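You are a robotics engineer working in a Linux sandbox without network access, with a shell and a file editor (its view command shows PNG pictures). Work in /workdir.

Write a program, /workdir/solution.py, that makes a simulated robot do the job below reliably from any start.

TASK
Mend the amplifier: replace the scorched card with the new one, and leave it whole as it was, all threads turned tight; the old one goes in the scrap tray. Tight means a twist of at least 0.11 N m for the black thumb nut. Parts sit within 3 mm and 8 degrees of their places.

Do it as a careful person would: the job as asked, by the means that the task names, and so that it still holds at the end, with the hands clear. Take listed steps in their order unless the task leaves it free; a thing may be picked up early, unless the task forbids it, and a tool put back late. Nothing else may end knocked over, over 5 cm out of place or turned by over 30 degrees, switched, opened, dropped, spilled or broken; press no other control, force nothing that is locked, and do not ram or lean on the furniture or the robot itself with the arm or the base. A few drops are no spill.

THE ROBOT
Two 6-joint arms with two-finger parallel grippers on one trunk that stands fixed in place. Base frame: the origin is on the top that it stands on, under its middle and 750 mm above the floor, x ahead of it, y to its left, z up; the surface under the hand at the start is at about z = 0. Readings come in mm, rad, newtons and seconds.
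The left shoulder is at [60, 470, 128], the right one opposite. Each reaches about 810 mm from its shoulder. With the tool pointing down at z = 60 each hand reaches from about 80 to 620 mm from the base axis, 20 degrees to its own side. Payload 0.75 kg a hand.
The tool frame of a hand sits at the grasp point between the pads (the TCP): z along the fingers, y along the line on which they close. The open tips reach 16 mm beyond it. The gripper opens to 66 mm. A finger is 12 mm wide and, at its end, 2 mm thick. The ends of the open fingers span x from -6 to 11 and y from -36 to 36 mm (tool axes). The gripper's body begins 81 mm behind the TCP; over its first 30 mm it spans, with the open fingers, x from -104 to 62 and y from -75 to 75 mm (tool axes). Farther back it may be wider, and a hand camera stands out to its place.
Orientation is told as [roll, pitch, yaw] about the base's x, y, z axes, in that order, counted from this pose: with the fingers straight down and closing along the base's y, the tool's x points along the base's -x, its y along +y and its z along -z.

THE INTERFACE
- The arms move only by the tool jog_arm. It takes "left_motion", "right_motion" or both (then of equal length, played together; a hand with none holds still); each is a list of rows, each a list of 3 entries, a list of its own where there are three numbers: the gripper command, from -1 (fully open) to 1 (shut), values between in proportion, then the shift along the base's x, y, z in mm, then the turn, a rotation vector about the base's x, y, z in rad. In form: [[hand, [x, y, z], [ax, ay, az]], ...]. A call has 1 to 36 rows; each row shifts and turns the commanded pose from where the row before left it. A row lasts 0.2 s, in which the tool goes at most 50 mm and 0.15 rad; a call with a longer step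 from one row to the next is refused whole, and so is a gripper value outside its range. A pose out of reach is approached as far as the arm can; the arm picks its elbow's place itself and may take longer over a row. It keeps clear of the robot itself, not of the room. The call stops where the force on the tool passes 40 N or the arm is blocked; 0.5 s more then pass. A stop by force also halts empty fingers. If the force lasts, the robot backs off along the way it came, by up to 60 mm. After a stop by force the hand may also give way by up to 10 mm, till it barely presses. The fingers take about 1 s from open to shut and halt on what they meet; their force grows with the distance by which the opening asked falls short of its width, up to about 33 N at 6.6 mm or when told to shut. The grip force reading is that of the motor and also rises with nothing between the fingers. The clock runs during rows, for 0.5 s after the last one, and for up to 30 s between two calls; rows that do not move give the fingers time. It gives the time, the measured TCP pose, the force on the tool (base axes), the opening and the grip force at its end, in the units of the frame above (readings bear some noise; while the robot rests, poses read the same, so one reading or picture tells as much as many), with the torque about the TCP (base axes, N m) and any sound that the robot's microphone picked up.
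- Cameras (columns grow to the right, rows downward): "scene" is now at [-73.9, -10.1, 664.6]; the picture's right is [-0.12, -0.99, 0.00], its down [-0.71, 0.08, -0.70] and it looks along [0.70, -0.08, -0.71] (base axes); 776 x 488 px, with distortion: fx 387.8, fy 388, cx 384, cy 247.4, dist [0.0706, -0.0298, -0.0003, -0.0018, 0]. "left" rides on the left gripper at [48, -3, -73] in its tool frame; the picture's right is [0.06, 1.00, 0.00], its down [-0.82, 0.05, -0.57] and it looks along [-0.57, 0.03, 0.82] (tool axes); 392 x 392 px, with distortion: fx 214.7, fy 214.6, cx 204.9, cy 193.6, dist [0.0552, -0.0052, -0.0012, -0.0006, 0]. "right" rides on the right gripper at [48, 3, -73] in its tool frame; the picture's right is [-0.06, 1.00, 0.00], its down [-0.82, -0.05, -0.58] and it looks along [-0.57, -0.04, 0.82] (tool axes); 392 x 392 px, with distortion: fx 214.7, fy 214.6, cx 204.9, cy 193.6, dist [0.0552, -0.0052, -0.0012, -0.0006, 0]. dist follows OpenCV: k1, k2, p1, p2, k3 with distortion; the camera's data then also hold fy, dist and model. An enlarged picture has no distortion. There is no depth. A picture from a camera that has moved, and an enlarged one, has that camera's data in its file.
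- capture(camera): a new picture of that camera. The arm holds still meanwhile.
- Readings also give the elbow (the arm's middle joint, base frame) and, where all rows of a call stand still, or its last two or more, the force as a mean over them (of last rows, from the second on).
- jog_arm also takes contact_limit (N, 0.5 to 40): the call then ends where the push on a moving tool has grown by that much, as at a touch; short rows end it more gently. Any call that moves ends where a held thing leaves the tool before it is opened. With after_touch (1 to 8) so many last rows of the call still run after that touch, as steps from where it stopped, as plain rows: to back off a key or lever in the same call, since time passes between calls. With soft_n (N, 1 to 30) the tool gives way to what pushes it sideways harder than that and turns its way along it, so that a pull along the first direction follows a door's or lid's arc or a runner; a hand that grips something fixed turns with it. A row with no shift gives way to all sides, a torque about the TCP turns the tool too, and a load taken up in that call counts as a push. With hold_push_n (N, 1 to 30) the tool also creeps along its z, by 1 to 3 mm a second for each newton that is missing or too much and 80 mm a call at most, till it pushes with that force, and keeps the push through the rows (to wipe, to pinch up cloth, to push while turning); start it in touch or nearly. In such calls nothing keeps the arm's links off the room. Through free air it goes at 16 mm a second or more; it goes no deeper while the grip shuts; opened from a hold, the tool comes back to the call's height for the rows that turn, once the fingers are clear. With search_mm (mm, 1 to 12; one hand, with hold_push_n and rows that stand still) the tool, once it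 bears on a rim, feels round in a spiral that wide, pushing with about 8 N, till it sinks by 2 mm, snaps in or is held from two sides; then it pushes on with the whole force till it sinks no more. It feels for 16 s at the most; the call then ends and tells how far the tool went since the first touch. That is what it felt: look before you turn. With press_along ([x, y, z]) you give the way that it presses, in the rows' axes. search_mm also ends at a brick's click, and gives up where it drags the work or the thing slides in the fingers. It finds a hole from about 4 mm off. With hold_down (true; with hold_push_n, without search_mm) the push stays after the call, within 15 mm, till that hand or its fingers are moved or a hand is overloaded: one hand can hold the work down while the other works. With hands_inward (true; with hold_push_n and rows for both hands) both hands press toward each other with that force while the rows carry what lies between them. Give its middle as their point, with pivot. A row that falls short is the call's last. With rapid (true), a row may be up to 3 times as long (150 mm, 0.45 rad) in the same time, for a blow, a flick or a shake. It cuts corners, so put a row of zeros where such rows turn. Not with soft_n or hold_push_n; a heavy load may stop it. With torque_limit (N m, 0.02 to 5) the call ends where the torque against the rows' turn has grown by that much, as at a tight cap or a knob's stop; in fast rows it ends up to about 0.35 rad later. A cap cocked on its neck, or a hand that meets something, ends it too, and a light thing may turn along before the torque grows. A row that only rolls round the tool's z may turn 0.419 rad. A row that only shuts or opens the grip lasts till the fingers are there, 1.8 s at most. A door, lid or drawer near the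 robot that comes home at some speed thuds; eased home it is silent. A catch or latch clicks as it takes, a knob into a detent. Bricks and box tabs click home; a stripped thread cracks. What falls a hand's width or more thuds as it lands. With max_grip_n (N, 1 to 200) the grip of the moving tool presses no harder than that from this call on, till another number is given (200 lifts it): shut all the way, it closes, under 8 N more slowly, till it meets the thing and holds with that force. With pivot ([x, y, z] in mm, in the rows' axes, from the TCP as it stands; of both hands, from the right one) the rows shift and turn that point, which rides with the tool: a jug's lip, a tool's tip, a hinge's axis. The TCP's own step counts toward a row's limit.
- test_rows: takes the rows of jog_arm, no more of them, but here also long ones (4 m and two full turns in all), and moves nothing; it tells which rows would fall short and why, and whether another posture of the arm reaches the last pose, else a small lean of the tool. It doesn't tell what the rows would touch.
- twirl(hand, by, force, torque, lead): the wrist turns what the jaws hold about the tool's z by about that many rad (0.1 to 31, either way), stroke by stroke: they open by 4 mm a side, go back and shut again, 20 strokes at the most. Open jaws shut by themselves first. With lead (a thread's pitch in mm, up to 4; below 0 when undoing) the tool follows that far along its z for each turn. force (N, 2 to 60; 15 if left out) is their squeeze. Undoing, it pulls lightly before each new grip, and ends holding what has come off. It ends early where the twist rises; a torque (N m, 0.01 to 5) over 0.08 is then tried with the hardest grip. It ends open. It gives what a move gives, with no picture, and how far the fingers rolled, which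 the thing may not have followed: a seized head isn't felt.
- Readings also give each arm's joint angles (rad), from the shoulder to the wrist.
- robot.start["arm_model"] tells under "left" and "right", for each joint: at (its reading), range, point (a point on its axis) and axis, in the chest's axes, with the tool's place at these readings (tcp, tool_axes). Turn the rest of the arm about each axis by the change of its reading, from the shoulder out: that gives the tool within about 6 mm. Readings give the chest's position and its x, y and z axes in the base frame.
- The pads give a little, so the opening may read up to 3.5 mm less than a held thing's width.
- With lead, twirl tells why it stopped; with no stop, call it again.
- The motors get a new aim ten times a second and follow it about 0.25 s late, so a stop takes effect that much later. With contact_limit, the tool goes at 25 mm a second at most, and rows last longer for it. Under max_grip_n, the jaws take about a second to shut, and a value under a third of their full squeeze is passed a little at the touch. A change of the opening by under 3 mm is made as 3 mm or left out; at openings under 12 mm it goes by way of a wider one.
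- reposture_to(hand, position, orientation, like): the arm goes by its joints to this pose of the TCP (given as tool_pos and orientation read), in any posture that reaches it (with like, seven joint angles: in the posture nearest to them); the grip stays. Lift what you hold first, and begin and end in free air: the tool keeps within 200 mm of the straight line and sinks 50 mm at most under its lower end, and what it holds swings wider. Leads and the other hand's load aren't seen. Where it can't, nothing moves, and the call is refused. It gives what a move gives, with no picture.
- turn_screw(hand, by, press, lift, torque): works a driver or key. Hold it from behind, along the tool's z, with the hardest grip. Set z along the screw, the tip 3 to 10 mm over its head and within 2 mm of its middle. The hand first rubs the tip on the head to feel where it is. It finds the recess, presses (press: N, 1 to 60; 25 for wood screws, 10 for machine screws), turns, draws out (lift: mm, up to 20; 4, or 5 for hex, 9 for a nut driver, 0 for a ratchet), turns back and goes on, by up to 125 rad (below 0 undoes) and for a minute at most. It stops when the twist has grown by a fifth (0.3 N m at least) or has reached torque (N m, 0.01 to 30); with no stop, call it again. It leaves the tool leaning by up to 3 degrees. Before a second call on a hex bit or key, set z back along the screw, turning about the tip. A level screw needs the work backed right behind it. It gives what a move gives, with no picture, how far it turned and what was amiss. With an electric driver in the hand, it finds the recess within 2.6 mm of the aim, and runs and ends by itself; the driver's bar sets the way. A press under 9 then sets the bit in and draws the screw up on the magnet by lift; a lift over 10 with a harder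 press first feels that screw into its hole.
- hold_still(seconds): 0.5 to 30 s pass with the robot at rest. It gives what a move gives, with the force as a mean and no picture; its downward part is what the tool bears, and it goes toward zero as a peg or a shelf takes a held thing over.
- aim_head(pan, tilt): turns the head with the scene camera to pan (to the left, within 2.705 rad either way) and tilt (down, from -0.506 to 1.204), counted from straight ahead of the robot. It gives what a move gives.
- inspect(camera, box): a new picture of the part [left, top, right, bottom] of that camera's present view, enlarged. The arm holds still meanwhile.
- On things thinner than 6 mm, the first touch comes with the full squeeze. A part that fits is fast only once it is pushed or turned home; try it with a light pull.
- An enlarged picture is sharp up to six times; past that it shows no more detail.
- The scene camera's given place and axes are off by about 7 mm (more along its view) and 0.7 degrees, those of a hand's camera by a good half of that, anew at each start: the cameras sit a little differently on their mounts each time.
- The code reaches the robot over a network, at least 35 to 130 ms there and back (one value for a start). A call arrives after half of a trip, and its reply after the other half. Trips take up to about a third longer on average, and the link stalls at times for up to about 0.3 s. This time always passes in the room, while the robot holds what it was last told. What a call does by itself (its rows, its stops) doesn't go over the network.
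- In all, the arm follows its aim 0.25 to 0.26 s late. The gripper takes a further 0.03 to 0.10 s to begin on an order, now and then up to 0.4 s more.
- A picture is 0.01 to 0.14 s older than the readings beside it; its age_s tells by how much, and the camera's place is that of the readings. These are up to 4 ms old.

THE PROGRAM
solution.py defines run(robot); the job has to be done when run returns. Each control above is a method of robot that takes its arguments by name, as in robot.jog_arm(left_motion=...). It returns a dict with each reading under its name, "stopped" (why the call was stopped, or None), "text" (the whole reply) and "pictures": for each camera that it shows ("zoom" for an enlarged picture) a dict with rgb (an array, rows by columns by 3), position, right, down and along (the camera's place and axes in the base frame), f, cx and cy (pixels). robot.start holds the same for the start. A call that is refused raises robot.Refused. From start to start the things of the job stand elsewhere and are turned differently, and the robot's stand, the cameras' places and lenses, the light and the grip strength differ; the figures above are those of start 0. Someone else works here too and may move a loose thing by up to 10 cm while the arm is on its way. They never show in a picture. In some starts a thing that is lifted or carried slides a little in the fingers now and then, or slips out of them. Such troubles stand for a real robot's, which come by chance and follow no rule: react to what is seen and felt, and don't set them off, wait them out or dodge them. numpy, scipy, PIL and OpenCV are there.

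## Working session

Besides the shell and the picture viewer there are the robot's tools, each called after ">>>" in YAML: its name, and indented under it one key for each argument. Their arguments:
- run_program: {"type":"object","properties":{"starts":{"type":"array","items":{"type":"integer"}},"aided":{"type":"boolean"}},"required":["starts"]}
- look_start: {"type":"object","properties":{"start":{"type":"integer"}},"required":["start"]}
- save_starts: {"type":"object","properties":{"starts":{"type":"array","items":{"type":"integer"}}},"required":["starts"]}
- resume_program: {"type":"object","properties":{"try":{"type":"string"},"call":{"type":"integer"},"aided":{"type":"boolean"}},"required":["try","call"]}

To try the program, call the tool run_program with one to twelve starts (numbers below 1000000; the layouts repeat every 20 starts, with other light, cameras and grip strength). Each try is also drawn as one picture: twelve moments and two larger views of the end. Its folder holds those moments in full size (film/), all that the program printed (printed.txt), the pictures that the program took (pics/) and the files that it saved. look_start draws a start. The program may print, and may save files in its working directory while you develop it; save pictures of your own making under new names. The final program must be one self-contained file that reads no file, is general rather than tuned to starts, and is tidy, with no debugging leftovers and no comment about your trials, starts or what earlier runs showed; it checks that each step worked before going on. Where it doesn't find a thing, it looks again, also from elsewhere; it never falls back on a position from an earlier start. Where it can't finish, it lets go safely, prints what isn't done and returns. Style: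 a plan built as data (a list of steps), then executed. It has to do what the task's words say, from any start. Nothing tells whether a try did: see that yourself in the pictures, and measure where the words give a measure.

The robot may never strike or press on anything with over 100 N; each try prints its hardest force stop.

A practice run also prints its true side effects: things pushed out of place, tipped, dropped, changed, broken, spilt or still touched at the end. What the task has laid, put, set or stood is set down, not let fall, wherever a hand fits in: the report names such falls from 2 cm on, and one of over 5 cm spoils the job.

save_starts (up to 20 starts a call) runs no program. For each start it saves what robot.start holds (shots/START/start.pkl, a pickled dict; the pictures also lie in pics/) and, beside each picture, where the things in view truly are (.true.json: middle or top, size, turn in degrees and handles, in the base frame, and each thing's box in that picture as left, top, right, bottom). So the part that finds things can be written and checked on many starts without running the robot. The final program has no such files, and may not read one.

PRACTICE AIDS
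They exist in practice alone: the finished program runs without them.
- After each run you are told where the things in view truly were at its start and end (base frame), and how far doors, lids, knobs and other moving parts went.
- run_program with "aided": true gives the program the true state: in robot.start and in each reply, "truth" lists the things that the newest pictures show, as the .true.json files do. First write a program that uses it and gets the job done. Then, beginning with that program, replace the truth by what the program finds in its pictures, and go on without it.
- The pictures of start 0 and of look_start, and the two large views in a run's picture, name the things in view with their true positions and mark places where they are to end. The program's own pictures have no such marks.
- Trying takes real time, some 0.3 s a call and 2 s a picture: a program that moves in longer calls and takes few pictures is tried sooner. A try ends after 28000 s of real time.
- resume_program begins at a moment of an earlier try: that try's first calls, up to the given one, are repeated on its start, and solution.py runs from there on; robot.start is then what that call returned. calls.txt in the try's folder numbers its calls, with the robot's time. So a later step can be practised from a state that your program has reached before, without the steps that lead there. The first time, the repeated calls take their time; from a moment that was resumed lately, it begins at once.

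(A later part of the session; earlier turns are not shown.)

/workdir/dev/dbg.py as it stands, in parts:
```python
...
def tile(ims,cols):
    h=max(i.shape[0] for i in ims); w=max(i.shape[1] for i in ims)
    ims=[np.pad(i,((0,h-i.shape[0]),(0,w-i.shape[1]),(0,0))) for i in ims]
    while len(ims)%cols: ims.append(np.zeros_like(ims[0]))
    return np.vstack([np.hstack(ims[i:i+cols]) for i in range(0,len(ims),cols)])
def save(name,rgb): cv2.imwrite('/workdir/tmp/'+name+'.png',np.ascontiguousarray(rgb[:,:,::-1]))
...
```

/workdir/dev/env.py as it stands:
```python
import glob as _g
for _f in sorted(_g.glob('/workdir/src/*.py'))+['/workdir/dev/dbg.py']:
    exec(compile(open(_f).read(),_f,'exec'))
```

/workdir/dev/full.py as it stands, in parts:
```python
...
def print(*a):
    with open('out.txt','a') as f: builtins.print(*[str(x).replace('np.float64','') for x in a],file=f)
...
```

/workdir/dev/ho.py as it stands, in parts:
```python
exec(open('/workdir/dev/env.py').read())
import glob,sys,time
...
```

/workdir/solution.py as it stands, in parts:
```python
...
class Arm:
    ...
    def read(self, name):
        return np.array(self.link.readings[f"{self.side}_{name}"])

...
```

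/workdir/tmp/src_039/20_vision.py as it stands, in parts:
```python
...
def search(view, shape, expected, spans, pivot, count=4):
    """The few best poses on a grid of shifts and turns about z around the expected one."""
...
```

>>> run_program:
  starts: [132,133,134,135,136,137,138,139,140,141,142,143]

```text
start 132: the program ran to its end; ended at 1063 s after 505 calls; force stops 0; side effects: none; picture: runs/039_start132/film.png
truly, at the start (base frame, mm): amplifier lid middle [340.0, 20.0, 76.0], turned -90.0 degrees; new card middle [398.0, 153.0, 14.0], turned 157.0 degrees; black thumb nut middle [289.0, 101.0, 73.0], turned -90.0 degrees; black thumb nut middle [391.0, 101.0, 73.0], turned -90.0 degrees; black thumb nut middle [289.0, -61.0, 73.0], turned -90.0 degrees; black thumb nut middle [391.0, -61.0, 73.0], turned -90.0 degrees; scrap top [390.0, -250.0, 9.0], turned -90.0 degrees; bench amplifier middle [335.0, 20.0, 40.0], turned -90.0 degrees; repair tray middle [330.0, 20.0, 7.0], turned -90.0 degrees; scrap tray middle [390.0, -250.0, 16.0], turned -90.0 degrees; amplifier leaflet middle [590.0, -245.0, 133.0], turned -88.0 degrees; team t-shirt middle [602.0, 262.0, 44.0], its own corners (two of the hem, then the upper outer ends) [[509.0, 255.0, 3.0], [612.0, 281.0, 2.0], [521.0, 138.0, 12.0], [534.0, 322.0, 1.0]], the middle of its top edge [711.0, 231.0, 4.0], 12% lying open
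truly, at the end (base frame, mm): amplifier lid middle [340.0, 18.0, 76.0], turned -90.0 degrees; black thumb nut middle [289.0, 100.0, 73.0], turned 34.0 degrees; black thumb nut middle [391.0, 99.0, 73.0], turned 24.0 degrees; black thumb nut middle [288.0, -62.0, 73.0], turned 1.0 degrees; black thumb nut middle [390.0, -63.0, 73.0], turned 19.0 degrees; scorched card middle [415.0, -250.0, 18.0], turned -82.0 degrees; scrap top [391.0, -250.0, 9.0], turned -90.0 degrees; scrap tray middle [391.0, -250.0, 16.0], turned -90.0 degrees; amplifier leaflet middle [590.0, -245.0, 133.0], turned -88.0 degrees; team t-shirt middle [602.0, 262.0, 44.0], its own corners (two of the hem, then the upper outer ends) [[509.0, 255.0, 3.0], [612.0, 281.0, 2.0], [521.0, 138.0, 12.0], [534.0, 322.0, 1.0]], the middle of its top edge [711.0, 231.0, 4.0], 12% lying open
The amplifier is mended.

start 133: the program ran to its end; ended at 1094 s after 525 calls; force stops 0; side effects: none; picture: runs/039_start133/film.png
truly, at the start (base frame, mm): amplifier lid middle [340.0, 20.0, 76.0], turned -90.0 degrees; new card middle [291.0, 188.0, 14.0], turned -36.0 degrees; black thumb nut middle [289.0, 101.0, 73.0], turned -90.0 degrees; black thumb nut middle [391.0, 101.0, 73.0], turned -90.0 degrees; black thumb nut middle [289.0, -61.0, 73.0], turned -90.0 degrees; black thumb nut middle [391.0, -61.0, 73.0], turned -90.0 degrees; scrap top [390.0, -250.0, 9.0], turned -90.0 degrees; bench amplifier middle [335.0, 20.0, 40.0], turned -90.0 degrees; scrap tray middle [390.0, -250.0, 16.0], turned -90.0 degrees; repair tray middle [330.0, 20.0, 7.0], turned -90.0 degrees; amplifier leaflet middle [594.0, -220.0, 133.0], turned -93.0 degrees; team t-shirt middle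 [602.0, 262.0, 44.0], its own corners (two of the hem, then the upper outer ends) [[509.0, 255.0, 3.0], [612.0, 281.0, 2.0], [521.0, 138.0, 12.0], [534.0, 322.0, 1.0]], the middle of its top edge [711.0, 231.0, 4.0], 12% lying open
truly, at the end (base frame, mm): amplifier lid middle [339.0, 19.0, 76.0], turned -90.0 degrees; black thumb nut middle [287.0, 100.0, 73.0], turned 29.0 degrees; black thumb nut middle [389.0, 100.0, 73.0], turned 14.0 degrees; black thumb nut middle [287.0, -62.0, 73.0], turned 25.0 degrees; black thumb nut middle [389.0, -62.0, 73.0], turned 18.0 degrees; scorched card middle [393.0, -246.0, 28.0], turned -90.0 degrees; scrap top [390.0, -250.0, 9.0], turned -90.0 degrees; scrap tray middle [390.0, -250.0, 16.0], turned -90.0 degrees; amplifier leaflet middle [594.0, -220.0, 133.0], turned -93.0 degrees
The amplifier is mended.

start 134: the program ran to its end; ended at 1030 s after 506 calls; force stops 0; side effects: none; picture: runs/039_start134/film.png
truly, at the start (base frame, mm): amplifier lid middle [340.0, 70.0, 76.0], turned -90.0 degrees; new card middle [310.0, 304.0, 14.0], turned 46.0 degrees; black thumb nut middle [289.0, 151.0, 73.0], turned -90.0 degrees; black thumb nut middle [391.0, 151.0, 73.0], turned -90.0 degrees; black thumb nut middle [289.0, -11.0, 73.0], turned -90.0 degrees; black thumb nut middle [391.0, -11.0, 73.0], turned -90.0 degrees; scrap top [390.0, -200.0, 9.0], turned -90.0 degrees; scrap tray middle [390.0, -200.0, 16.0], turned -90.0 degrees; bench amplifier middle [335.0, 70.0, 40.0], turned -90.0 degrees; repair tray middle [330.0, 70.0, 7.0], turned -90.0 degrees; amplifier leaflet middle [612.0, -112.0, 133.0], turned -93.0 degrees; team t-shirt middle [602.0, 312.0, 44.0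], its own corners (two of the hem, then the upper outer ends) [[509.0, 305.0, 3.0], [612.0, 331.0, 2.0], [521.0, 188.0, 12.0], [534.0, 372.0, 1.0]], the middle of its top edge [711.0, 281.0, 4.0], 12% lying open
truly, at the end (base frame, mm): amplifier lid middle [338.0, 69.0, 76.0], turned -90.0 degrees; black thumb nut middle [288.0, 150.0, 73.0], turned 15.0 degrees; black thumb nut middle [390.0, 150.0, 73.0], turned 30.0 degrees; black thumb nut middle [287.0, -12.0, 73.0], turned 34.0 degrees; black thumb nut middle [389.0, -12.0, 73.0], turned -6.0 degrees; scorched card middle [417.0, -205.0, 18.0], turned -89.0 degrees; scrap top [391.0, -200.0, 9.0], turned -90.0 degrees; scrap tray middle [391.0, -200.0, 16.0], turned -90.0 degrees; bench amplifier middle [333.0, 69.0, 40.0], turned -90.0 degrees; team t-shirt middle [602.0, 312.0, 44.0], its own corners (two of the hem, then the upper outer ends) [[509.0, 305.0, 3.0], [612.0, 331.0, 2.0], [521.0, 188.0, 12.0], [534.0, 372.0, 1.0]], the middle of its top edge [711.0, 281.0, 4.0], 12% lying open; repair tray middle [330.0, 70.0, 7.0], turned -90.0 degrees
The amplifier is mended.

start 135: the program ran to its end; ended at 1139 s after 570 calls; force stops 0; side effects: none; picture: runs/039_start135/film.png
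truly, at the start (base frame, mm): amplifier lid middle [340.0, 20.0, 76.0], turned -90.0 degrees; new card middle [436.0, 83.0, 14.0], turned 107.0 degrees; black thumb nut middle [289.0, 101.0, 73.0], turned -90.0 degrees; black thumb nut middle [391.0, 101.0, 73.0], turned -90.0 degrees; black thumb nut middle [289.0, -61.0, 73.0], turned -90.0 degrees; black thumb nut middle [391.0, -61.0, 73.0], turned -90.0 degrees; scrap top [390.0, -250.0, 9.0], turned -90.0 degrees; bench amplifier middle [335.0, 20.0, 40.0], turned -90.0 degrees; scrap tray middle [390.0, -250.0, 16.0], turned -90.0 degrees; repair tray middle [330.0, 20.0, 7.0], turned -90.0 degrees; amplifier leaflet middle [602.0, -135.0, 133.0], turned -92.0 degrees; team t-shirt middle [602.0, 262.0, 44.0], its own corners (two of the hem, then the upper outer ends) [[509.0, 255.0, 3.0], [612.0, 281.0, 2.0], [521.0, 138.0, 12.0], [534.0, 322.0, 1.0]], the middle of its top edge [711.0, 231.0, 4.0], 12% lying open
truly, at the end (base frame, mm): amplifier lid middle [339.0, 20.0, 76.0], turned -89.0 degrees; black thumb nut middle [287.0, 101.0, 73.0], turned 9.0 degrees; black thumb nut middle [389.0, 102.0, 73.0], turned 19.0 degrees; black thumb nut middle [289.0, -61.0, 73.0], turned -179.0 degrees; black thumb nut middle [391.0, -60.0, 73.0], turned 24.0 degrees; scorched card middle [391.0, -249.0, 28.0], turned -90.0 degrees; scrap top [390.0, -250.0, 9.0], turned -90.0 degrees; scrap tray middle [390.0, -250.0, 16.0], turned -90.0 degrees
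Trouble while trying to start the front right nut: the front right nut isn't seen where it should be
The amplifier is mended.

start 136: the program ran to its end; ended at 1120 s after 546 calls; force stops 0; side effects: none; picture: runs/039_start136/film.png
truly, at the start (base frame, mm): amplifier lid middle [340.0, 20.0, 76.0], turned -90.0 degrees; new card middle [376.0, 220.0, 15.0], turned -79.0 degrees; black thumb nut middle [289.0, 101.0, 73.0], turned -90.0 degrees; black thumb nut middle [391.0, 101.0, 73.0], turned -90.0 degrees; black thumb nut middle [289.0, -61.0, 73.0], turned -90.0 degrees; black thumb nut middle [391.0, -61.0, 73.0], turned -90.0 degrees; scrap top [390.0, -250.0, 9.0], turned -90.0 degrees; bench amplifier middle [335.0, 20.0, 40.0], turned -90.0 degrees; scrap tray middle [390.0, -250.0, 16.0], turned -90.0 degrees; repair tray middle [330.0, 20.0, 7.0], turned -90.0 degrees; amplifier leaflet middle [589.0, -139.0, 133.0], turned -92.0 degrees; team t-shirt middle [602.0, 262.0, 44.0], its own corners (two of the hem, then the upper outer ends) [[509.0, 255.0, 3.0], [612.0, 281.0, 2.0], [521.0, 138.0, 12.0], [534.0, 322.0, 1.0]], the middle of its top edge [711.0, 231.0, 4.0], 12% lying open
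truly, at the end (base frame, mm): amplifier lid middle [333.0, 24.0, 76.0], turned -90.0 degrees; black thumb nut middle [283.0, 104.0, 73.0], turned 26.0 degrees; black thumb nut middle [385.0, 104.0, 73.0], turned 30.0 degrees; black thumb nut middle [283.0, -58.0, 73.0], turned 7.0 degrees; black thumb nut middle [385.0, -58.0, 73.0], turned -6.0 degrees; scorched card middle [394.0, -250.0, 28.0], turned -90.0 degrees; scrap top [390.0, -249.0, 9.0], turned -90.0 degrees; scrap tray middle [390.0, -249.0, 16.0], turned -90.0 degrees
Trouble while trying to start the front right nut: the front right nut isn't seen where it should be
Trouble while trying to tighten the rear right nut: the rear right nut isn't in the hand
The amplifier is mended.

start 137: the program ran to its end; ended at 1144 s after 573 calls; force stops 0; side effects: none; picture: runs/039_start137/film.png
truly, at the start (base frame, mm): amplifier lid middle [340.0, 20.0, 76.0], turned -90.0 degrees; new card middle [314.0, 251.0, 14.0], turned -3.0 degrees; black thumb nut middle [289.0, 101.0, 73.0], turned -90.0 degrees; black thumb nut middle [391.0, 101.0, 73.0], turned -90.0 degrees; black thumb nut middle [289.0, -61.0, 73.0], turned -90.0 degrees; black thumb nut middle [391.0, -61.0, 73.0], turned -90.0 degrees; scrap top [390.0, -250.0, 9.0], turned -90.0 degrees; bench amplifier middle [335.0, 20.0, 40.0], turned -90.0 degrees; repair tray middle [330.0, 20.0, 7.0], turned -90.0 degrees; scrap tray middle [390.0, -250.0, 16.0], turned -90.0 degrees; amplifier leaflet middle [618.0, -196.0, 133.0], turned -92.0 degrees; team t-shirt middle [602.0, 262.0, 44.0], its own corners (two of the hem, then the upper outer ends) [[509.0, 255.0, 3.0], [612.0, 281.0, 2.0], [521.0,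 138.0, 12.0], [534.0, 322.0, 1.0]], the middle of its top edge [711.0, 231.0, 4.0], 12% lying open
truly, at the end (base frame, mm): amplifier lid middle [338.0, 17.0, 76.0], turned -90.0 degrees; black thumb nut middle [287.0, 99.0, 73.0], turned 10.0 degrees; black thumb nut middle [389.0, 99.0, 73.0], turned 17.0 degrees; black thumb nut middle [286.0, -63.0, 73.0], turned 39.0 degrees; black thumb nut middle [388.0, -63.0, 73.0], turned 23.0 degrees; scorched card middle [392.0, -245.0, 28.0], turned -89.0 degrees; scrap top [390.0, -250.0, 9.0], turned -90.0 degrees; scrap tray middle [390.0, -250.0, 16.0], turned -90.0 degrees; team t-shirt middle [602.0, 262.0, 44.0], its own corners (two of the hem, then the upper outer ends) [[509.0, 255.0, 3.0], [612.0, 281.0, 2.0], [521.0, 138.0, 12.0], [534.0, 322.0, 1.0]], the middle of its top edge [711.0, 231.0, 4.0], 12% lying open
Trouble while trying to start the front left nut: the front left nut isn't seen where it should be
Trouble while trying to start the front left nut: the front left nut isn't seen where it should be
The amplifier is mended.

start 138: the program ran to its end; ended at 1102 s after 502 calls; force stops 0; side effects: none; picture: runs/039_start138/film.png
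truly, at the start (base frame, mm): amplifier lid middle [340.0, 20.0, 76.0], turned -90.0 degrees; new card middle [362.0, 238.0, 14.0], turned 152.0 degrees; black thumb nut middle [289.0, 101.0, 73.0], turned -90.0 degrees; black thumb nut middle [391.0, 101.0, 73.0], turned -90.0 degrees; black thumb nut middle [289.0, -61.0, 73.0], turned -90.0 degrees; black thumb nut middle [391.0, -61.0, 73.0], turned -90.0 degrees; scrap top [390.0, -250.0, 9.0], turned -90.0 degrees; bench amplifier middle [335.0, 20.0, 40.0], turned -90.0 degrees; scrap tray middle [390.0, -250.0, 16.0], turned -90.0 degrees; repair tray middle [330.0, 20.0, 7.0], turned -90.0 degrees; amplifier leaflet middle [590.0, -122.0, 133.0], turned -92.0 degrees; team t-shirt middle [602.0, 262.0, 44.0], its own corners (two of the hem, then the upper outer ends) [[509.0, 255.0, 3.0], [612.0, 281.0, 2.0], [521.0, 138.0, 12.0], [534.0, 322.0, 1.0]], the middle of its top edge [711.0, 231.0, 4.0], 12% lying open
truly, at the end (base frame, mm): amplifier lid middle [339.0, 21.0, 76.0], turned -90.0 degrees; black thumb nut middle [288.0, 102.0, 73.0], turned 26.0 degrees; black thumb nut middle [390.0, 102.0, 73.0], turned 15.0 degrees; black thumb nut middle [287.0, -60.0, 73.0], turned 36.0 degrees; black thumb nut middle [389.0, -60.0, 73.0], turned 19.0 degrees; scorched card middle [418.0, -254.0, 18.0], turned -89.0 degrees; scrap top [390.0, -250.0, 9.0], turned -90.0 degrees; scrap tray middle [390.0, -250.0, 16.0], turned -90.0 degrees; team t-shirt middle [602.0, 262.0, 44.0], its own corners (two of the hem, then the upper outer ends) [[509.0, 255.0, 3.0], [612.0, 281.0, 2.0], [521.0, 138.0, 12.0], [534.0, 322.0, 1.0]], the middle of its top edge [711.0, 231.0, 4.0], 12% lying open
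Trouble while trying to plug in the new card: the lying card isn't seen where it should be
The amplifier is mended.

start 139: the program ran to its end; ended at 1087 s after 535 calls; force stops 0; side effects: none; picture: runs/039_start139/film.png
truly, at the start (base frame, mm): amplifier lid middle [340.0, 20.0, 76.0], turned -90.0 degrees; new card middle [265.0, 188.0, 14.0], turned 169.0 degrees; black thumb nut middle [289.0, 101.0, 73.0], turned -90.0 degrees; black thumb nut middle [391.0, 101.0, 73.0], turned -90.0 degrees; black thumb nut middle [289.0, -61.0, 73.0], turned -90.0 degrees; black thumb nut middle [391.0, -61.0, 73.0], turned -90.0 degrees; scrap top [390.0, -250.0, 9.0], turned -90.0 degrees; bench amplifier middle [335.0, 20.0, 40.0], turned -90.0 degrees; repair tray middle [330.0, 20.0, 7.0], turned -90.0 degrees; scrap tray middle [390.0, -250.0, 16.0], turned -90.0 degrees; amplifier leaflet middle [600.0, -103.0, 133.0], turned -93.0 degrees; team t-shirt middle [602.0, 262.0, 44.0], its own corners (two of the hem, then the upper outer ends) [[509.0, 255.0, 3.0], [612.0, 281.0, 2.0], [521.0, 138.0, 12.0], [534.0, 322.0, 1.0]], the middle of its top edge [711.0, 231.0, 4.0], 12% lying open
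truly, at the end (base frame, mm): amplifier lid middle [338.0, 21.0, 75.0], turned -90.0 degrees; black thumb nut middle [287.0, 102.0, 73.0], turned 25.0 degrees; black thumb nut middle [389.0, 102.0, 73.0], turned 18.0 degrees; black thumb nut middle [288.0, -60.0, 73.0], turned 31.0 degrees; black thumb nut middle [390.0, -60.0, 73.0], turned 26.0 degrees; scorched card middle [391.0, -250.0, 28.0], turned -90.0 degrees; scrap top [390.0, -250.0, 9.0], turned -90.0 degrees; scrap tray middle [390.0, -250.0, 16.0], turned -90.0 degrees
Trouble while trying to put the retainer bar on: the bar isn't seen where it should be
The amplifier is mended.

start 140: the program ran to its end; ended at 1099 s after 515 calls; force stops 0; side effects: none; picture: runs/039_start140/film.png
truly, at the start (base frame, mm): amplifier lid middle [340.0, 20.0, 76.0], turned -90.0 degrees; new card middle [509.0, 78.0, 9.0], turned 171.0 degrees; black thumb nut middle [289.0, 101.0, 73.0], turned -90.0 degrees; black thumb nut middle [391.0, 101.0, 73.0], turned -90.0 degrees; black thumb nut middle [289.0, -61.0, 73.0], turned -90.0 degrees; black thumb nut middle [391.0, -61.0, 73.0], turned -90.0 degrees; scrap top [390.0, -250.0, 9.0], turned -90.0 degrees; bench amplifier middle [335.0, 20.0, 40.0], turned -90.0 degrees; repair tray middle [330.0, 20.0, 7.0], turned -90.0 degrees; scrap tray middle [390.0, -250.0, 16.0], turned -90.0 degrees; amplifier leaflet middle [596.0, -189.0, 133.0], turned -93.0 degrees; team t-shirt middle [602.0, 262.0, 44.0], its own corners (two of the hem, then the upper outer ends) [[509.0, 255.0, 3.0], [612.0, 281.0, 2.0], [521.0, 138.0, 12.0], [534.0, 322.0, 1.0]], the middle of its top edge [711.0, 231.0, 4.0], 12% lying open
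truly, at the end (base frame, mm): amplifier lid middle [337.0, 21.0, 75.0], turned -90.0 degrees; black thumb nut middle [287.0, 101.0, 73.0], turned 7.0 degrees; black thumb nut middle [389.0, 101.0, 73.0], turned 15.0 degrees; black thumb nut middle [286.0, -61.0, 73.0], turned 22.0 degrees; black thumb nut middle [388.0, -61.0, 73.0], turned 21.0 degrees; scorched card middle [392.0, -247.0, 28.0], turned -89.0 degrees; scrap top [390.0, -250.0, 9.0], turned -90.0 degrees; scrap tray middle [390.0, -250.0, 16.0], turned -90.0 degrees
The amplifier is mended.

start 141: the program ran to its end; ended at 1054 s after 497 calls; force stops 0; side effects: none; picture: runs/039_start141/film.png
truly, at the start (base frame, mm): amplifier lid middle [340.0, 70.0, 76.0], turned -90.0 degrees; new card middle [322.0, 261.0, 14.0], turned 135.0 degrees; black thumb nut middle [289.0, 151.0, 73.0], turned -90.0 degrees; black thumb nut middle [391.0, 151.0, 73.0], turned -90.0 degrees; black thumb nut middle [289.0, -11.0, 73.0], turned -90.0 degrees; black thumb nut middle [391.0, -11.0, 73.0], turned -90.0 degrees; scrap top [390.0, -200.0, 9.0], turned -90.0 degrees; scrap tray middle [390.0, -200.0, 16.0], turned -90.0 degrees; bench amplifier middle [335.0, 70.0, 40.0], turned -90.0 degrees; team t-shirt middle [602.0, 312.0, 44.0], its own corners (two of the hem, then the upper outer ends) [[509.0, 305.0, 3.0], [612.0, 331.0, 2.0], [521.0, 188.0, 12.0], [534.0, 372.0, 1.0]], the middle of its top edge [711.0, 281.0, 4.0], 12% lying open; repair tray middle [330.0, 70.0, 7.0], turned -90.0 degrees; amplifier leaflet middle [604.0, -194.0, 133.0], turned -90.0 degrees
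truly, at the end (base frame, mm): amplifier lid middle [342.0, 69.0, 76.0], turned -90.0 degrees; black thumb nut middle [289.0, 150.0, 73.0], turned 29.0 degrees; black thumb nut middle [391.0, 151.0, 73.0], turned 19.0 degrees; black thumb nut middle [290.0, -12.0, 73.0], turned 6.0 degrees; black thumb nut middle [392.0, -11.0, 73.0], turned -5.0 degrees; scorched card middle [394.0, -192.0, 28.0], turned -90.0 degrees; scrap top [390.0, -200.0, 9.0], turned -90.0 degrees; scrap tray middle [390.0, -200.0, 16.0], turned -90.0 degrees; bench amplifier middle [335.0, 70.0, 40.0], turned -90.0 degrees; team t-shirt middle [602.0, 312.0, 44.0], its own corners (two of the hem, then the upper outer ends) [[509.0, 305.0, 3.0], [612.0, 331.0, 2.0], [521.0, 188.0, 12.0], [534.0, 372.0, 1.0]], the middle of its top edge [711.0, 281.0, 4.0], 12% lying open; repair tray middle [330.0, 70.0, 7.0], turned -90.0 degrees
The amplifier is mended.

start 142: the program ran to its end; ended at 1099 s after 540 calls; force stops 0; side effects: none; picture: runs/039_start142/film.png
truly, at the start (base frame, mm): amplifier lid middle [340.0, 70.0, 76.0], turned -90.0 degrees; new card middle [274.0, 253.0, 14.0], turned 77.0 degrees; black thumb nut middle [289.0, 151.0, 73.0], turned -90.0 degrees; black thumb nut middle [391.0, 151.0, 73.0], turned -90.0 degrees; black thumb nut middle [289.0, -11.0, 73.0], turned -90.0 degrees; black thumb nut middle [391.0, -11.0, 73.0], turned -90.0 degrees; scrap top [390.0, -200.0, 9.0], turned -90.0 degrees; bench amplifier middle [335.0, 70.0, 40.0], turned -90.0 degrees; repair tray middle [330.0, 70.0, 7.0], turned -90.0 degrees; scrap tray middle [390.0, -200.0, 16.0], turned -90.0 degrees; amplifier leaflet middle [605.0, -115.0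, 133.0], turned -88.0 degrees; team t-shirt middle [602.0, 312.0, 44.0], its own corners (two of the hem, then the upper outer ends) [[509.0, 305.0, 3.0], [612.0, 331.0, 2.0], [521.0, 188.0, 12.0], [534.0, 372.0, 1.0]], the middle of its top edge [711.0, 281.0, 4.0], 12% lying open
truly, at the end (base frame, mm): amplifier lid middle [337.0, 72.0, 76.0], turned -90.0 degrees; black thumb nut middle [286.0, 152.0, 73.0], turned 38.0 degrees; black thumb nut middle [388.0, 152.0, 73.0], turned 25.0 degrees; black thumb nut middle [285.0, -10.0, 73.0], turned 15.0 degrees; black thumb nut middle [387.0, -10.0, 73.0], turned -10.0 degrees; scorched card middle [394.0, -195.0, 28.0], turned -90.0 degrees; scrap top [390.0, -200.0, 9.0], turned -90.0 degrees; scrap tray middle [390.0, -200.0, 16.0], turned -90.0 degrees; bench amplifier middle [331.0, 71.0, 40.0], turned -90.0 degrees; team t-shirt middle [602.0, 312.0, 44.0], its own corners (two of the hem, then the upper outer ends) [[509.0, 305.0, 3.0], [612.0, 331.0, 2.0], [521.0, 188.0, 12.0], [534.0, 372.0, 1.0]], the middle of its top edge [711.0, 281.0, 4.0], 12% lying open; repair tray middle [330.0, 70.0, 7.0], turned -90.0 degrees
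The amplifier is mended.

start 143: the program ran to its end; ended at 1091 s after 520 calls; force stops 0; side effects: none; picture: runs/039_start143/film.png
truly, at the start (base frame, mm): amplifier lid middle [340.0, 20.0, 76.0], turned -90.0 degrees; new card middle [430.0, 255.0, 14.0], turned 4.0 degrees; black thumb nut middle [289.0, 101.0, 73.0], turned -90.0 degrees; black thumb nut middle [391.0, 101.0, 73.0], turned -90.0 degrees; black thumb nut middle [289.0, -61.0, 73.0], turned -90.0 degrees; black thumb nut middle [391.0, -61.0, 73.0], turned -90.0 degrees; scrap top [390.0, -250.0, 9.0], turned -90.0 degrees; bench amplifier middle [335.0, 20.0, 40.0], turned -90.0 degrees; scrap tray middle [390.0, -250.0, 16.0], turned -90.0 degrees; repair tray middle [330.0, 20.0, 7.0], turned -90.0 degrees; amplifier leaflet middle [605.0, -137.0, 133.0], turned -86.0 degrees; team t-shirt middle [602.0, 263.0, 44.0], its own corners (two of the hem, then the upper outer ends) [[509.0, 255.0, 3.0], [612.0, 281.0, 2.0], [521.0, 139.0, 12.0], [534.0, 322.0, 1.0]], the middle of its top edge [711.0, 231.0, 4.0], 12% lying open
truly, at the end (base frame, mm): amplifier lid middle [337.0, 19.0, 76.0], turned -91.0 degrees; black thumb nut middle [287.0, 100.0, 73.0], turned 21.0 degrees; black thumb nut middle [389.0, 99.0, 73.0], turned 18.0 degrees; black thumb nut middle [285.0, -62.0, 73.0], turned 33.0 degrees; black thumb nut middle [387.0, -63.0, 73.0], turned 25.0 degrees; scorched card middle [393.0, -243.0, 28.0], turned -89.0 degrees; scrap top [390.0, -250.0, 9.0], turned -90.0 degrees; scrap tray middle [390.0, -250.0, 16.0], turned -90.0 degrees; team t-shirt middle [602.0, 263.0, 44.0], its own corners (two of the hem, then the upper outer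 ends) [[509.0, 255.0, 3.0], [612.0, 281.0, 2.0], [521.0, 139.0, 12.0], [534.0, 322.0, 1.0]], the middle of its top edge [711.0, 231.0, 4.0], 12% lying open
The amplifier is mended.
```

```bash
cd /workdir; cmp solution.py tmp/solution_039.py && echo same; ls runs/039_start136/film; python3 - <<'E'
import glob,json,cv2,numpy as np,os
exec(open('/workdir/dev/env.py').read())
ims=[]
for s in range(132,144):
    d='/workdir/runs/039_start%d'%s; best=None
    files=sorted(glob.glob(d+'/pics/*_left.png')+glob.glob(d+'/pics/*_right.png'))
    pick=None
    for f in files:
        im=cv2.imread(f)[:,:,::-1].astype(int); n=int(os.path.basename(f)[:3])
        gold=((im[...,0]-im[...,2]>70)&(im[...,1]-im[...,2]>55)&(im[...,0]>110)).sum()
        blue=((im[...,2]-im[...,0]>45)).sum()
        if n>200 and gold>900 and blue<12000: pick=f
    im=cv2.resize(cv2.imread(pick)[:,:,::-1],(330,330),interpolation=cv2.INTER_AREA)
    ims.append(cv2.putText(np.ascontiguousarray(im),'%d %s'%(s,os.path.basename(pick)[:-4]),(4,16),0,.55,(255,0,255),2))
save('a',tile(ims,4))
E
```

```text
same
00_0s.png
01_35s.png
02_95s.png
03_137s.png
04_199s.png
05_287s.png
06_403s.png
07_557s.png
08_693s.png
09_811s.png
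10_1003s.png
11_1120s.png
```

View /workdir/tmp/a.png

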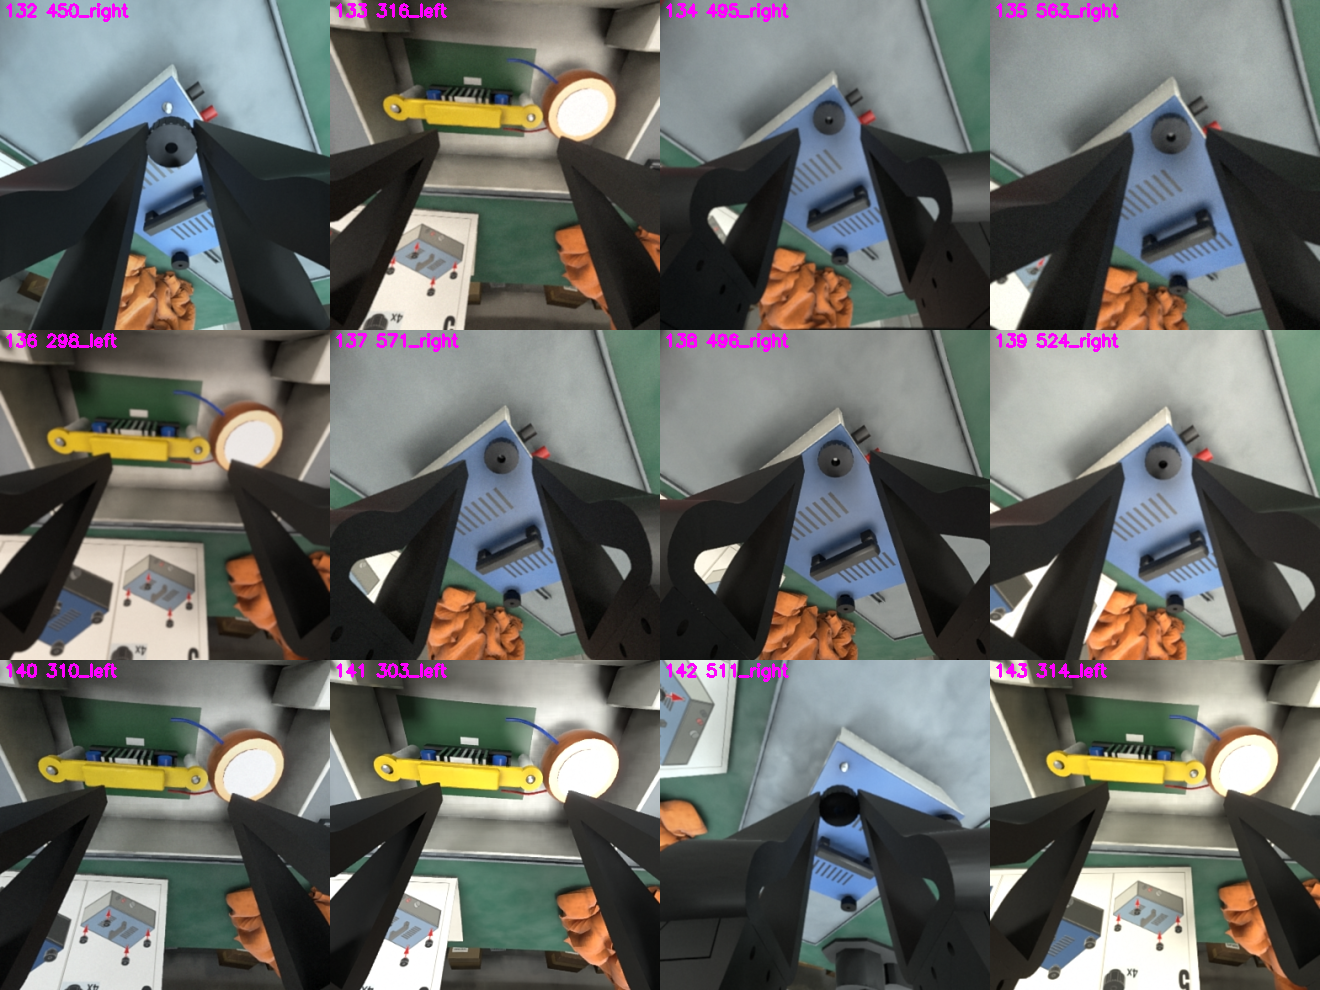

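View /workdir/runs/039_start136/film.png

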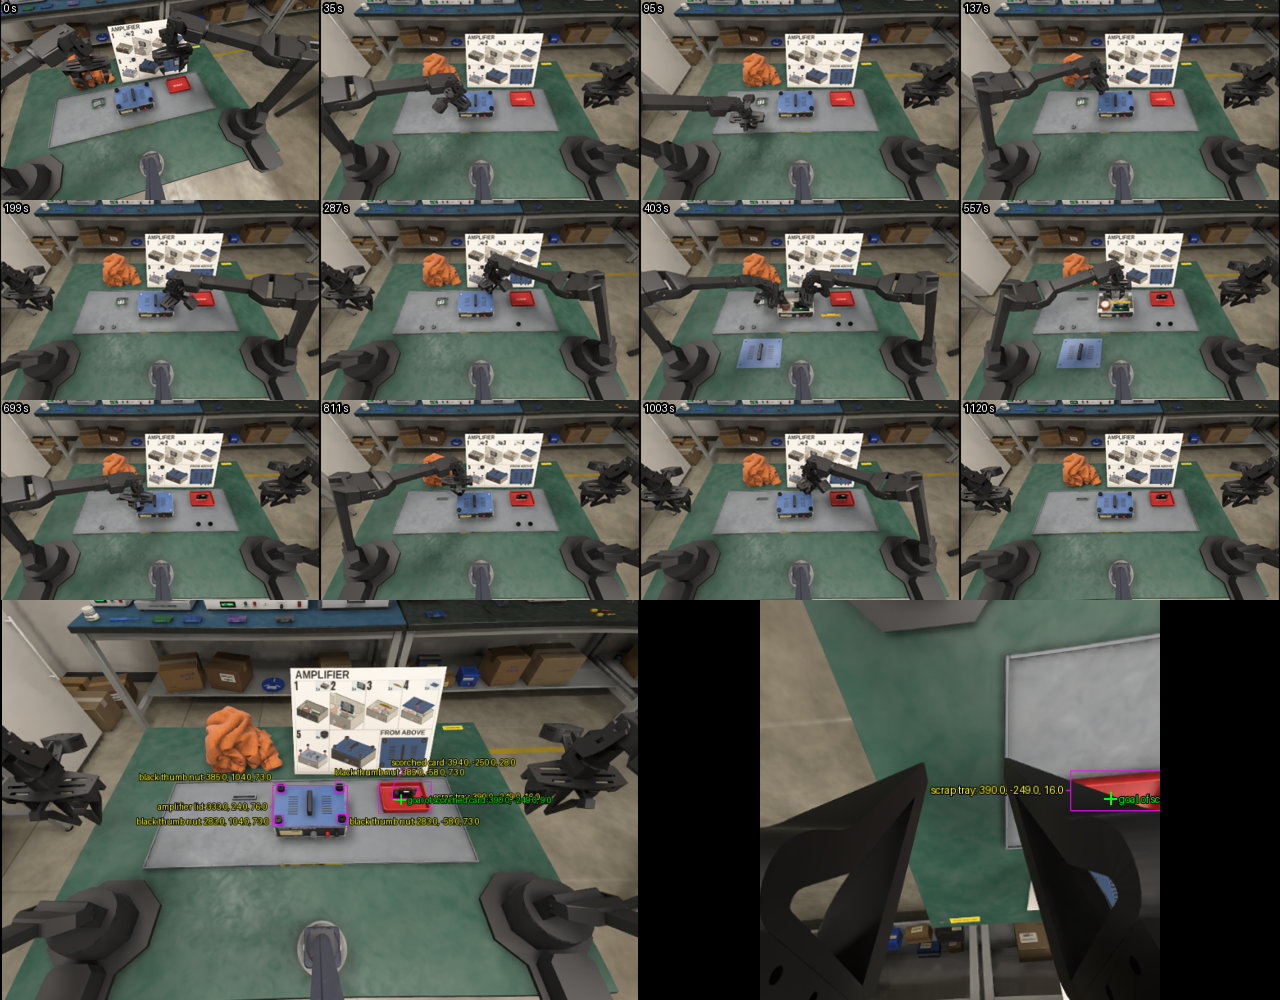

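```bash
cd /workdir; python3 - <<'E'
import glob,json,cv2,numpy as np,os
exec(open('/workdir/dev/env.py').read())
ims=[]
for s in (132,134,135,137,138,139,142):
    d='/workdir/runs/039_start%d'%s; pick=None
    for f in sorted(glob.glob(d+'/pics/*_left.png')):
        h=cv2.cvtColor(cv2.imread(f),cv2.COLOR_BGR2HSV); n=int(os.path.basename(f)[:3])
        gold=((h[...,0]>21)&(h[...,0]<36)&(h[...,1]>140)&(h[...,2]>110)).sum()
        if n>200 and gold>1500: pick=f
    im=cv2.resize(cv2.imread(pick)[:250,20:370,::-1],(336,240),interpolation=cv2.INTER_AREA)
    ims.append(cv2.putText(np.ascontiguousarray(im),'%d %s'%(s,os.path.basename(pick)[:-4]),(4,16),0,.55,(255,0,255),2))
im=cv2.imread('/workdir/runs/039_start138/film/'+sorted(os.listdir('/workdir/runs/039_start138/film'))[-1])[:,:,::-1]; H,W=im.shape[:2]
ims.append(cv2.resize(im[int(H*.36):int(H*.66),int(W*.4):int(W*.72)],(336,240),interpolation=cv2.INTER_CUBIC))
save('a',tile(ims,4))
E
tail -62 runs/039_start136/calls.txt | awk '{printf "%s:%s:%s  ",$1,$2,substr($4,1,3)} END{print ""}'
python3 - <<'E'
import glob,re,numpy as np
M=[]
for f in glob.glob('/workdir/runs/03[67]*/out.txt'):
    for l in open(f):
        m=re.search(r"roll \d+ \{'torque_limit': 0.14\}.* M (\S+) stop",l)
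        if m: M.append(abs(float(m[1])))
print(len(M),np.percentile(M,[0,10,50,90,100]))
E
```

```text
485:979.8:jog  486:980.8:jog  487:981.8:jog  488:982.8:jog  489:983.8:jog  490:984.8:jog  491:985.8:jog  492:987.2:jog  493:990.4:jog  494:990.5:ins  495:991.8:jog  496:993.0:jog  497:996.2:jog  498:996.3:cap  499:997.8:jog  500:997.9:cap  501:1000.0:jog  502:1001.1:jog  503:1002.2:jog  504:1003.2:jog  505:1004.6:jog  506:1009.5:jog  507:1014.4:jog  508:1020.3:jog  509:1024.6:jog  510:1030.4:jog  511:1035.0:jog  512:1040.9:jog  513:1045.3:jog  514:1051.2:jog  515:1055.8:jog  516:1059.9:jog  517:1064.3:jog  518:1065.3:jog  519:1066.9:jog  520:1067.9:jog  521:1068.8:rep  522:1070.2:jog  523:1071.8:jog  524:1073.2:jog  525:1076.8:jog  526:1077.6:rep  527:1077.7:ins  528:1082.1:jog  529:1082.2:cap  530:1083.8:jog  531:1083.9:cap  532:1086.0:jog  533:1087.6:jog  534:1089.0:jog  535:1096.6:jog  536:1101.0:jog  537:1102.1:jog  538:1106.5:jog  539:1111.2:jog  540:1112.4:jog  541:1113.8:jog  542:1115.6:rep  543:1115.7:cap  544:1116.0:ins  545:1120.3:jog  546:1120.3:ins  
44 [0.16 0.24 0.28 0.32 0.37]
```

View /workdir/tmp/a.png

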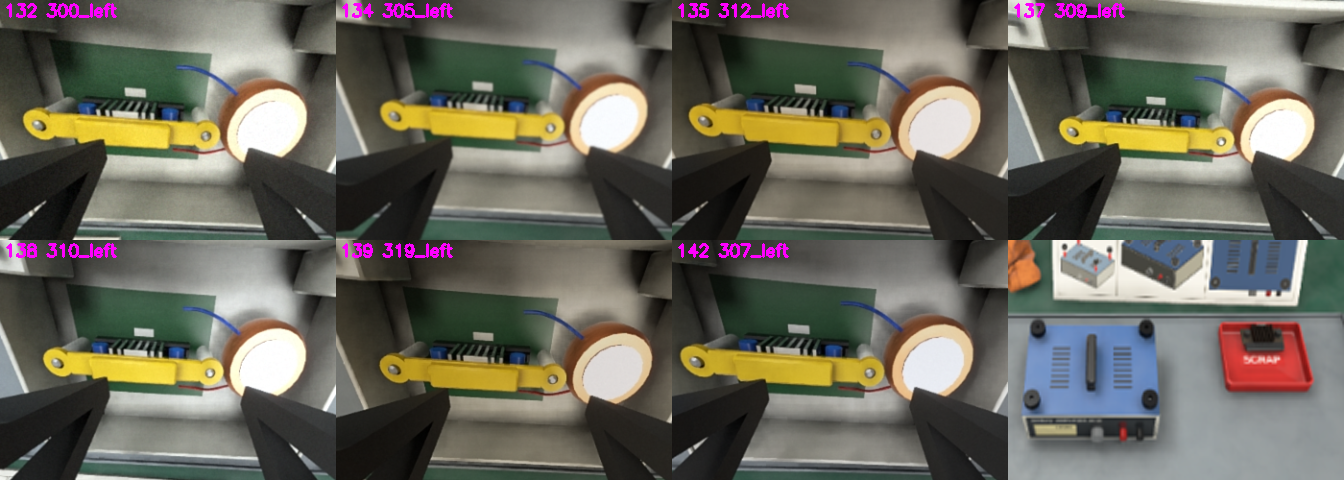

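```bash
cd /workdir; cat > solution.py <<'E'
def run(robot):
    s=robot.start
    print({k:v for k,v in s.items() if k.startswith('right_') or k in('time_s','stopped','heard')})
E
```

```text
(no output)
```

>>> resume_program:
  try: "039_start136"
  call: 517

```text
start 136: the program ran to its end; ended at 1064 s after 0 calls; force stops 0; side effects: none; picture: runs/040_start136/film.png
truly, at the start (base frame, mm): amplifier lid middle [340.0, 20.0, 76.0], turned -90.0 degrees; new card middle [376.0, 220.0, 15.0], turned -79.0 degrees; black thumb nut middle [289.0, 101.0, 73.0], turned -90.0 degrees; black thumb nut middle [391.0, 101.0, 73.0], turned -90.0 degrees; black thumb nut middle [289.0, -61.0, 73.0], turned -90.0 degrees; black thumb nut middle [391.0, -61.0, 73.0], turned -90.0 degrees; scrap top [390.0, -250.0, 9.0], turned -90.0 degrees; bench amplifier middle [335.0, 20.0, 40.0], turned -90.0 degrees; scrap tray middle [390.0, -250.0, 16.0], turned -90.0 degrees; repair tray middle [330.0, 20.0, 7.0], turned -90.0 degrees; amplifier leaflet middle [589.0, -139.0, 133.0], turned -92.0 degrees; team t-shirt middle [602.0, 262.0, 44.0], its own corners (two of the hem, then the upper outer ends) [[509.0, 255.0, 3.0], [612.0, 281.0, 2.0], [521.0, 138.0, 12.0], [534.0, 322.0, 1.0]], the middle of its top edge [711.0, 231.0, 4.0], 12% lying open
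truly, at the end (base frame, mm): amplifier lid middle [334.0, 24.0, 76.0], turned -90.0 degrees; new card middle [335.0, -5.0, 31.0], turned -90.0 degrees; black thumb nut middle [283.0, 104.0, 73.0], turned 26.0 degrees; black thumb nut middle [385.0, 104.0, 73.0], turned 31.0 degrees; black thumb nut middle [284.0, -58.0, 73.0], turned 8.0 degrees; black thumb nut middle [386.0, -58.0, 74.0], turned 32.0 degrees; scorched card middle [394.0, -250.0, 28.0], turned -90.0 degrees; scrap top [390.0, -249.0, 9.0], turned -90.0 degrees; bench amplifier middle [329.0, 23.0, 40.0], turned -90.0 degrees; repair tray middle [330.0, 20.0, 7.0], turned -90.0 degrees; amplifier leaflet middle [589.0, -139.0, 133.0], turned -92.0 degrees; scrap tray middle [390.0, -249.0, 16.0], turned -90.0 degrees; team t-shirt middle [602.0, 262.0, 44.0], its own corners (two of the hem, then the upper outer ends) [[509.0, 255.0, 3.0], [612.0, 281.0, 2.0], [521.0, 138.0, 12.0], [534.0, 322.0, 1.0]], the middle of its top edge [711.0, 231.0, 4.0], 12% lying open
{'stopped': None, 'time_s': 1064.3, 'right_tool_pos': [398.7, -60.2, 95.3], 'right_orientation': [-0.016, -0.037, 1.677], 'right_force': [-7.8, -8.8, -2.4], 'right_moment': [0.13, 0.02, -0.1], 'right_finger_gap': 0.0, 'right_grip_force': 25.3, 'right_joint angles': [0.874, 0.639, 0.0, 1.059, 0.014, 1.407, -0.805], 'right_elbow': [205.0, -296.0, 332.9]}
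```

>>> resume_program:
  try: "039_start136"
  call: 539

```text
start 136: the program ran to its end; ended at 1111 s after 0 calls; force stops 0; side effects: ps nut3 is still touched; picture: runs/041_start136/film.png
truly, at the start (base frame, mm): amplifier lid middle [340.0, 20.0, 76.0], turned -90.0 degrees; new card middle [376.0, 220.0, 15.0], turned -79.0 degrees; black thumb nut middle [289.0, 101.0, 73.0], turned -90.0 degrees; black thumb nut middle [391.0, 101.0, 73.0], turned -90.0 degrees; black thumb nut middle [289.0, -61.0, 73.0], turned -90.0 degrees; black thumb nut middle [391.0, -61.0, 73.0], turned -90.0 degrees; scrap top [390.0, -250.0, 9.0], turned -90.0 degrees; bench amplifier middle [335.0, 20.0, 40.0], turned -90.0 degrees; scrap tray middle [390.0, -250.0, 16.0], turned -90.0 degrees; repair tray middle [330.0, 20.0, 7.0], turned -90.0 degrees; amplifier leaflet middle [589.0, -139.0, 133.0], turned -92.0 degrees; team t-shirt middle [602.0, 262.0, 44.0], its own corners (two of the hem, then the upper outer ends) [[509.0, 255.0, 3.0], [612.0, 281.0, 2.0], [521.0, 138.0, 12.0], [534.0, 322.0, 1.0]], the middle of its top edge [711.0, 231.0, 4.0], 12% lying open
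truly, at the end (base frame, mm): amplifier lid middle [333.0, 24.0, 76.0], turned -90.0 degrees; black thumb nut middle [283.0, 104.0, 73.0], turned 26.0 degrees; black thumb nut middle [385.0, 104.0, 73.0], turned 30.0 degrees; black thumb nut middle [283.0, -58.0, 73.0], turned 7.0 degrees; black thumb nut middle [385.0, -58.0, 73.0], turned -6.0 degrees; scorched card middle [394.0, -250.0, 28.0], turned -90.0 degrees; scrap top [390.0, -249.0, 9.0], turned -90.0 degrees; bench amplifier middle [329.0, 23.0, 40.0], turned -90.0 degrees; repair tray middle [330.0, 20.0, 7.0], turned -90.0 degrees; scrap tray middle [390.0, -249.0, 16.0], turned -90.0 degrees; amplifier leaflet middle [589.0, -139.0, 133.0], turned -92.0 degrees; team t-shirt middle [602.0, 262.0, 44.0], its own corners (two of the hem, then the upper outer ends) [[509.0, 255.0, 3.0], [612.0, 281.0, 2.0], [521.0, 138.0, 12.0], [534.0, 322.0, 1.0]], the middle of its top edge [711.0, 231.0, 4.0], 12% lying open
{'stopped': 'stopped in row 9 (right hand): the torque grew by the amount asked; the commanded pose is now the measured one', 'time_s': 1111.2, 'right_tool_pos': [384.5, -53.8, 84.6], 'right_orientation': [0.015, -0.03, 0.663], 'right_force': [-6.6, -6.9, 0.4], 'right_moment': [0.21, -0.04, -0.31], 'right_finger_gap': 20.5, 'right_grip_force': 32.5, 'right_joint angles': [0.906, 0.634, 0.0, 1.105, 0.009, 1.372, 0.239], 'right_elbow': [199.0, -293.0, 334.9]}
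```

```bash
cd /workdir; cp tmp/solution_039.py solution.py; cmp solution.py runs/039_start136/solution.py && echo "final build restored"
```

```text
final build restored
```

```bash
cd /workdir; for s in 132 143; do cmp solution.py runs/039_start$s/solution.py && echo "identical to run $s"; done; sed -n 1,28p solution.py; grep -n -i "trial\|start [0-9]\|debug\|todo\|earlier\|pickle\|open(\|imread\|imwrite\|truth" solution.py; grep -n "print(" solution.py; python3 - <<'E'
import ast,re
t=open('/workdir/solution.py').read(); tree=ast.parse(t); names=set()
for n in ast.walk(tree):
    if isinstance(n,(ast.FunctionDef,ast.ClassDef)): names.add(n.name)
    if isinstance(n,(ast.Import,ast.ImportFrom)): names|={a.asname or a.name for a in n.names}
for n in tree.body:
    if isinstance(n,ast.Assign): names|={x.id for x in ast.walk(n.targets[0]) if isinstance(x,ast.Name)}
print('unused:',[n for n in names if len(re.findall(r'\b%s\b'%n,t))<2])
E
```

```text
identical to run 132
identical to run 143
"""Replaces the scorched card of the bench amplifier. Units are mm, rad, N and N m."""

import contextlib
import itertools
from dataclasses import dataclass
from functools import cached_property
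from typing import NamedTuple

import cv2
import numpy as np
from scipy.spatial.transform import Rotation


# ------------------------------------------------------------------ geometry

inv = np.linalg.inv
X, Y, Z = np.eye(3)
FINGERS_DOWN = np.diag([-1.0, 1.0, -1.0])


def turn(vector):
    """Rotation matrix of a rotation vector."""
    return cv2.Rodrigues(np.asarray(vector, float))[0]


def turn_of(matrix):
    """Rotation vector of a rotation matrix or pose."""
    return Rotation.from_matrix(matrix[:3, :3]).as_rotvec()
1724:            print(f"Trouble while trying to {step.words}: {trouble}")
1732:            print("Not done:", "; ".join(step.words for step in PLAN[done:]))
1736:                print("The hands could not be cleared:", trouble)
1738:    print("The amplifier is mended.")
unused: []
```

```bash
cd /workdir && cmp solution.py tmp/solution_039.py && echo "identical to the tested build" && wc -l solution.py && python3 -c "import ast;t=ast.parse(open('solution.py').read());print('run defined:',any(isinstance(n,ast.FunctionDef) and n.name=='run' for n in t.body))"; grep -nE "\bopen\(|pickle|imread|np\.load|\"truth\"" solution.py || echo "no file reads, no truth use"
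```

```text
identical to the tested build
1738 solution.py
run defined: True
no file reads, no truth use
```

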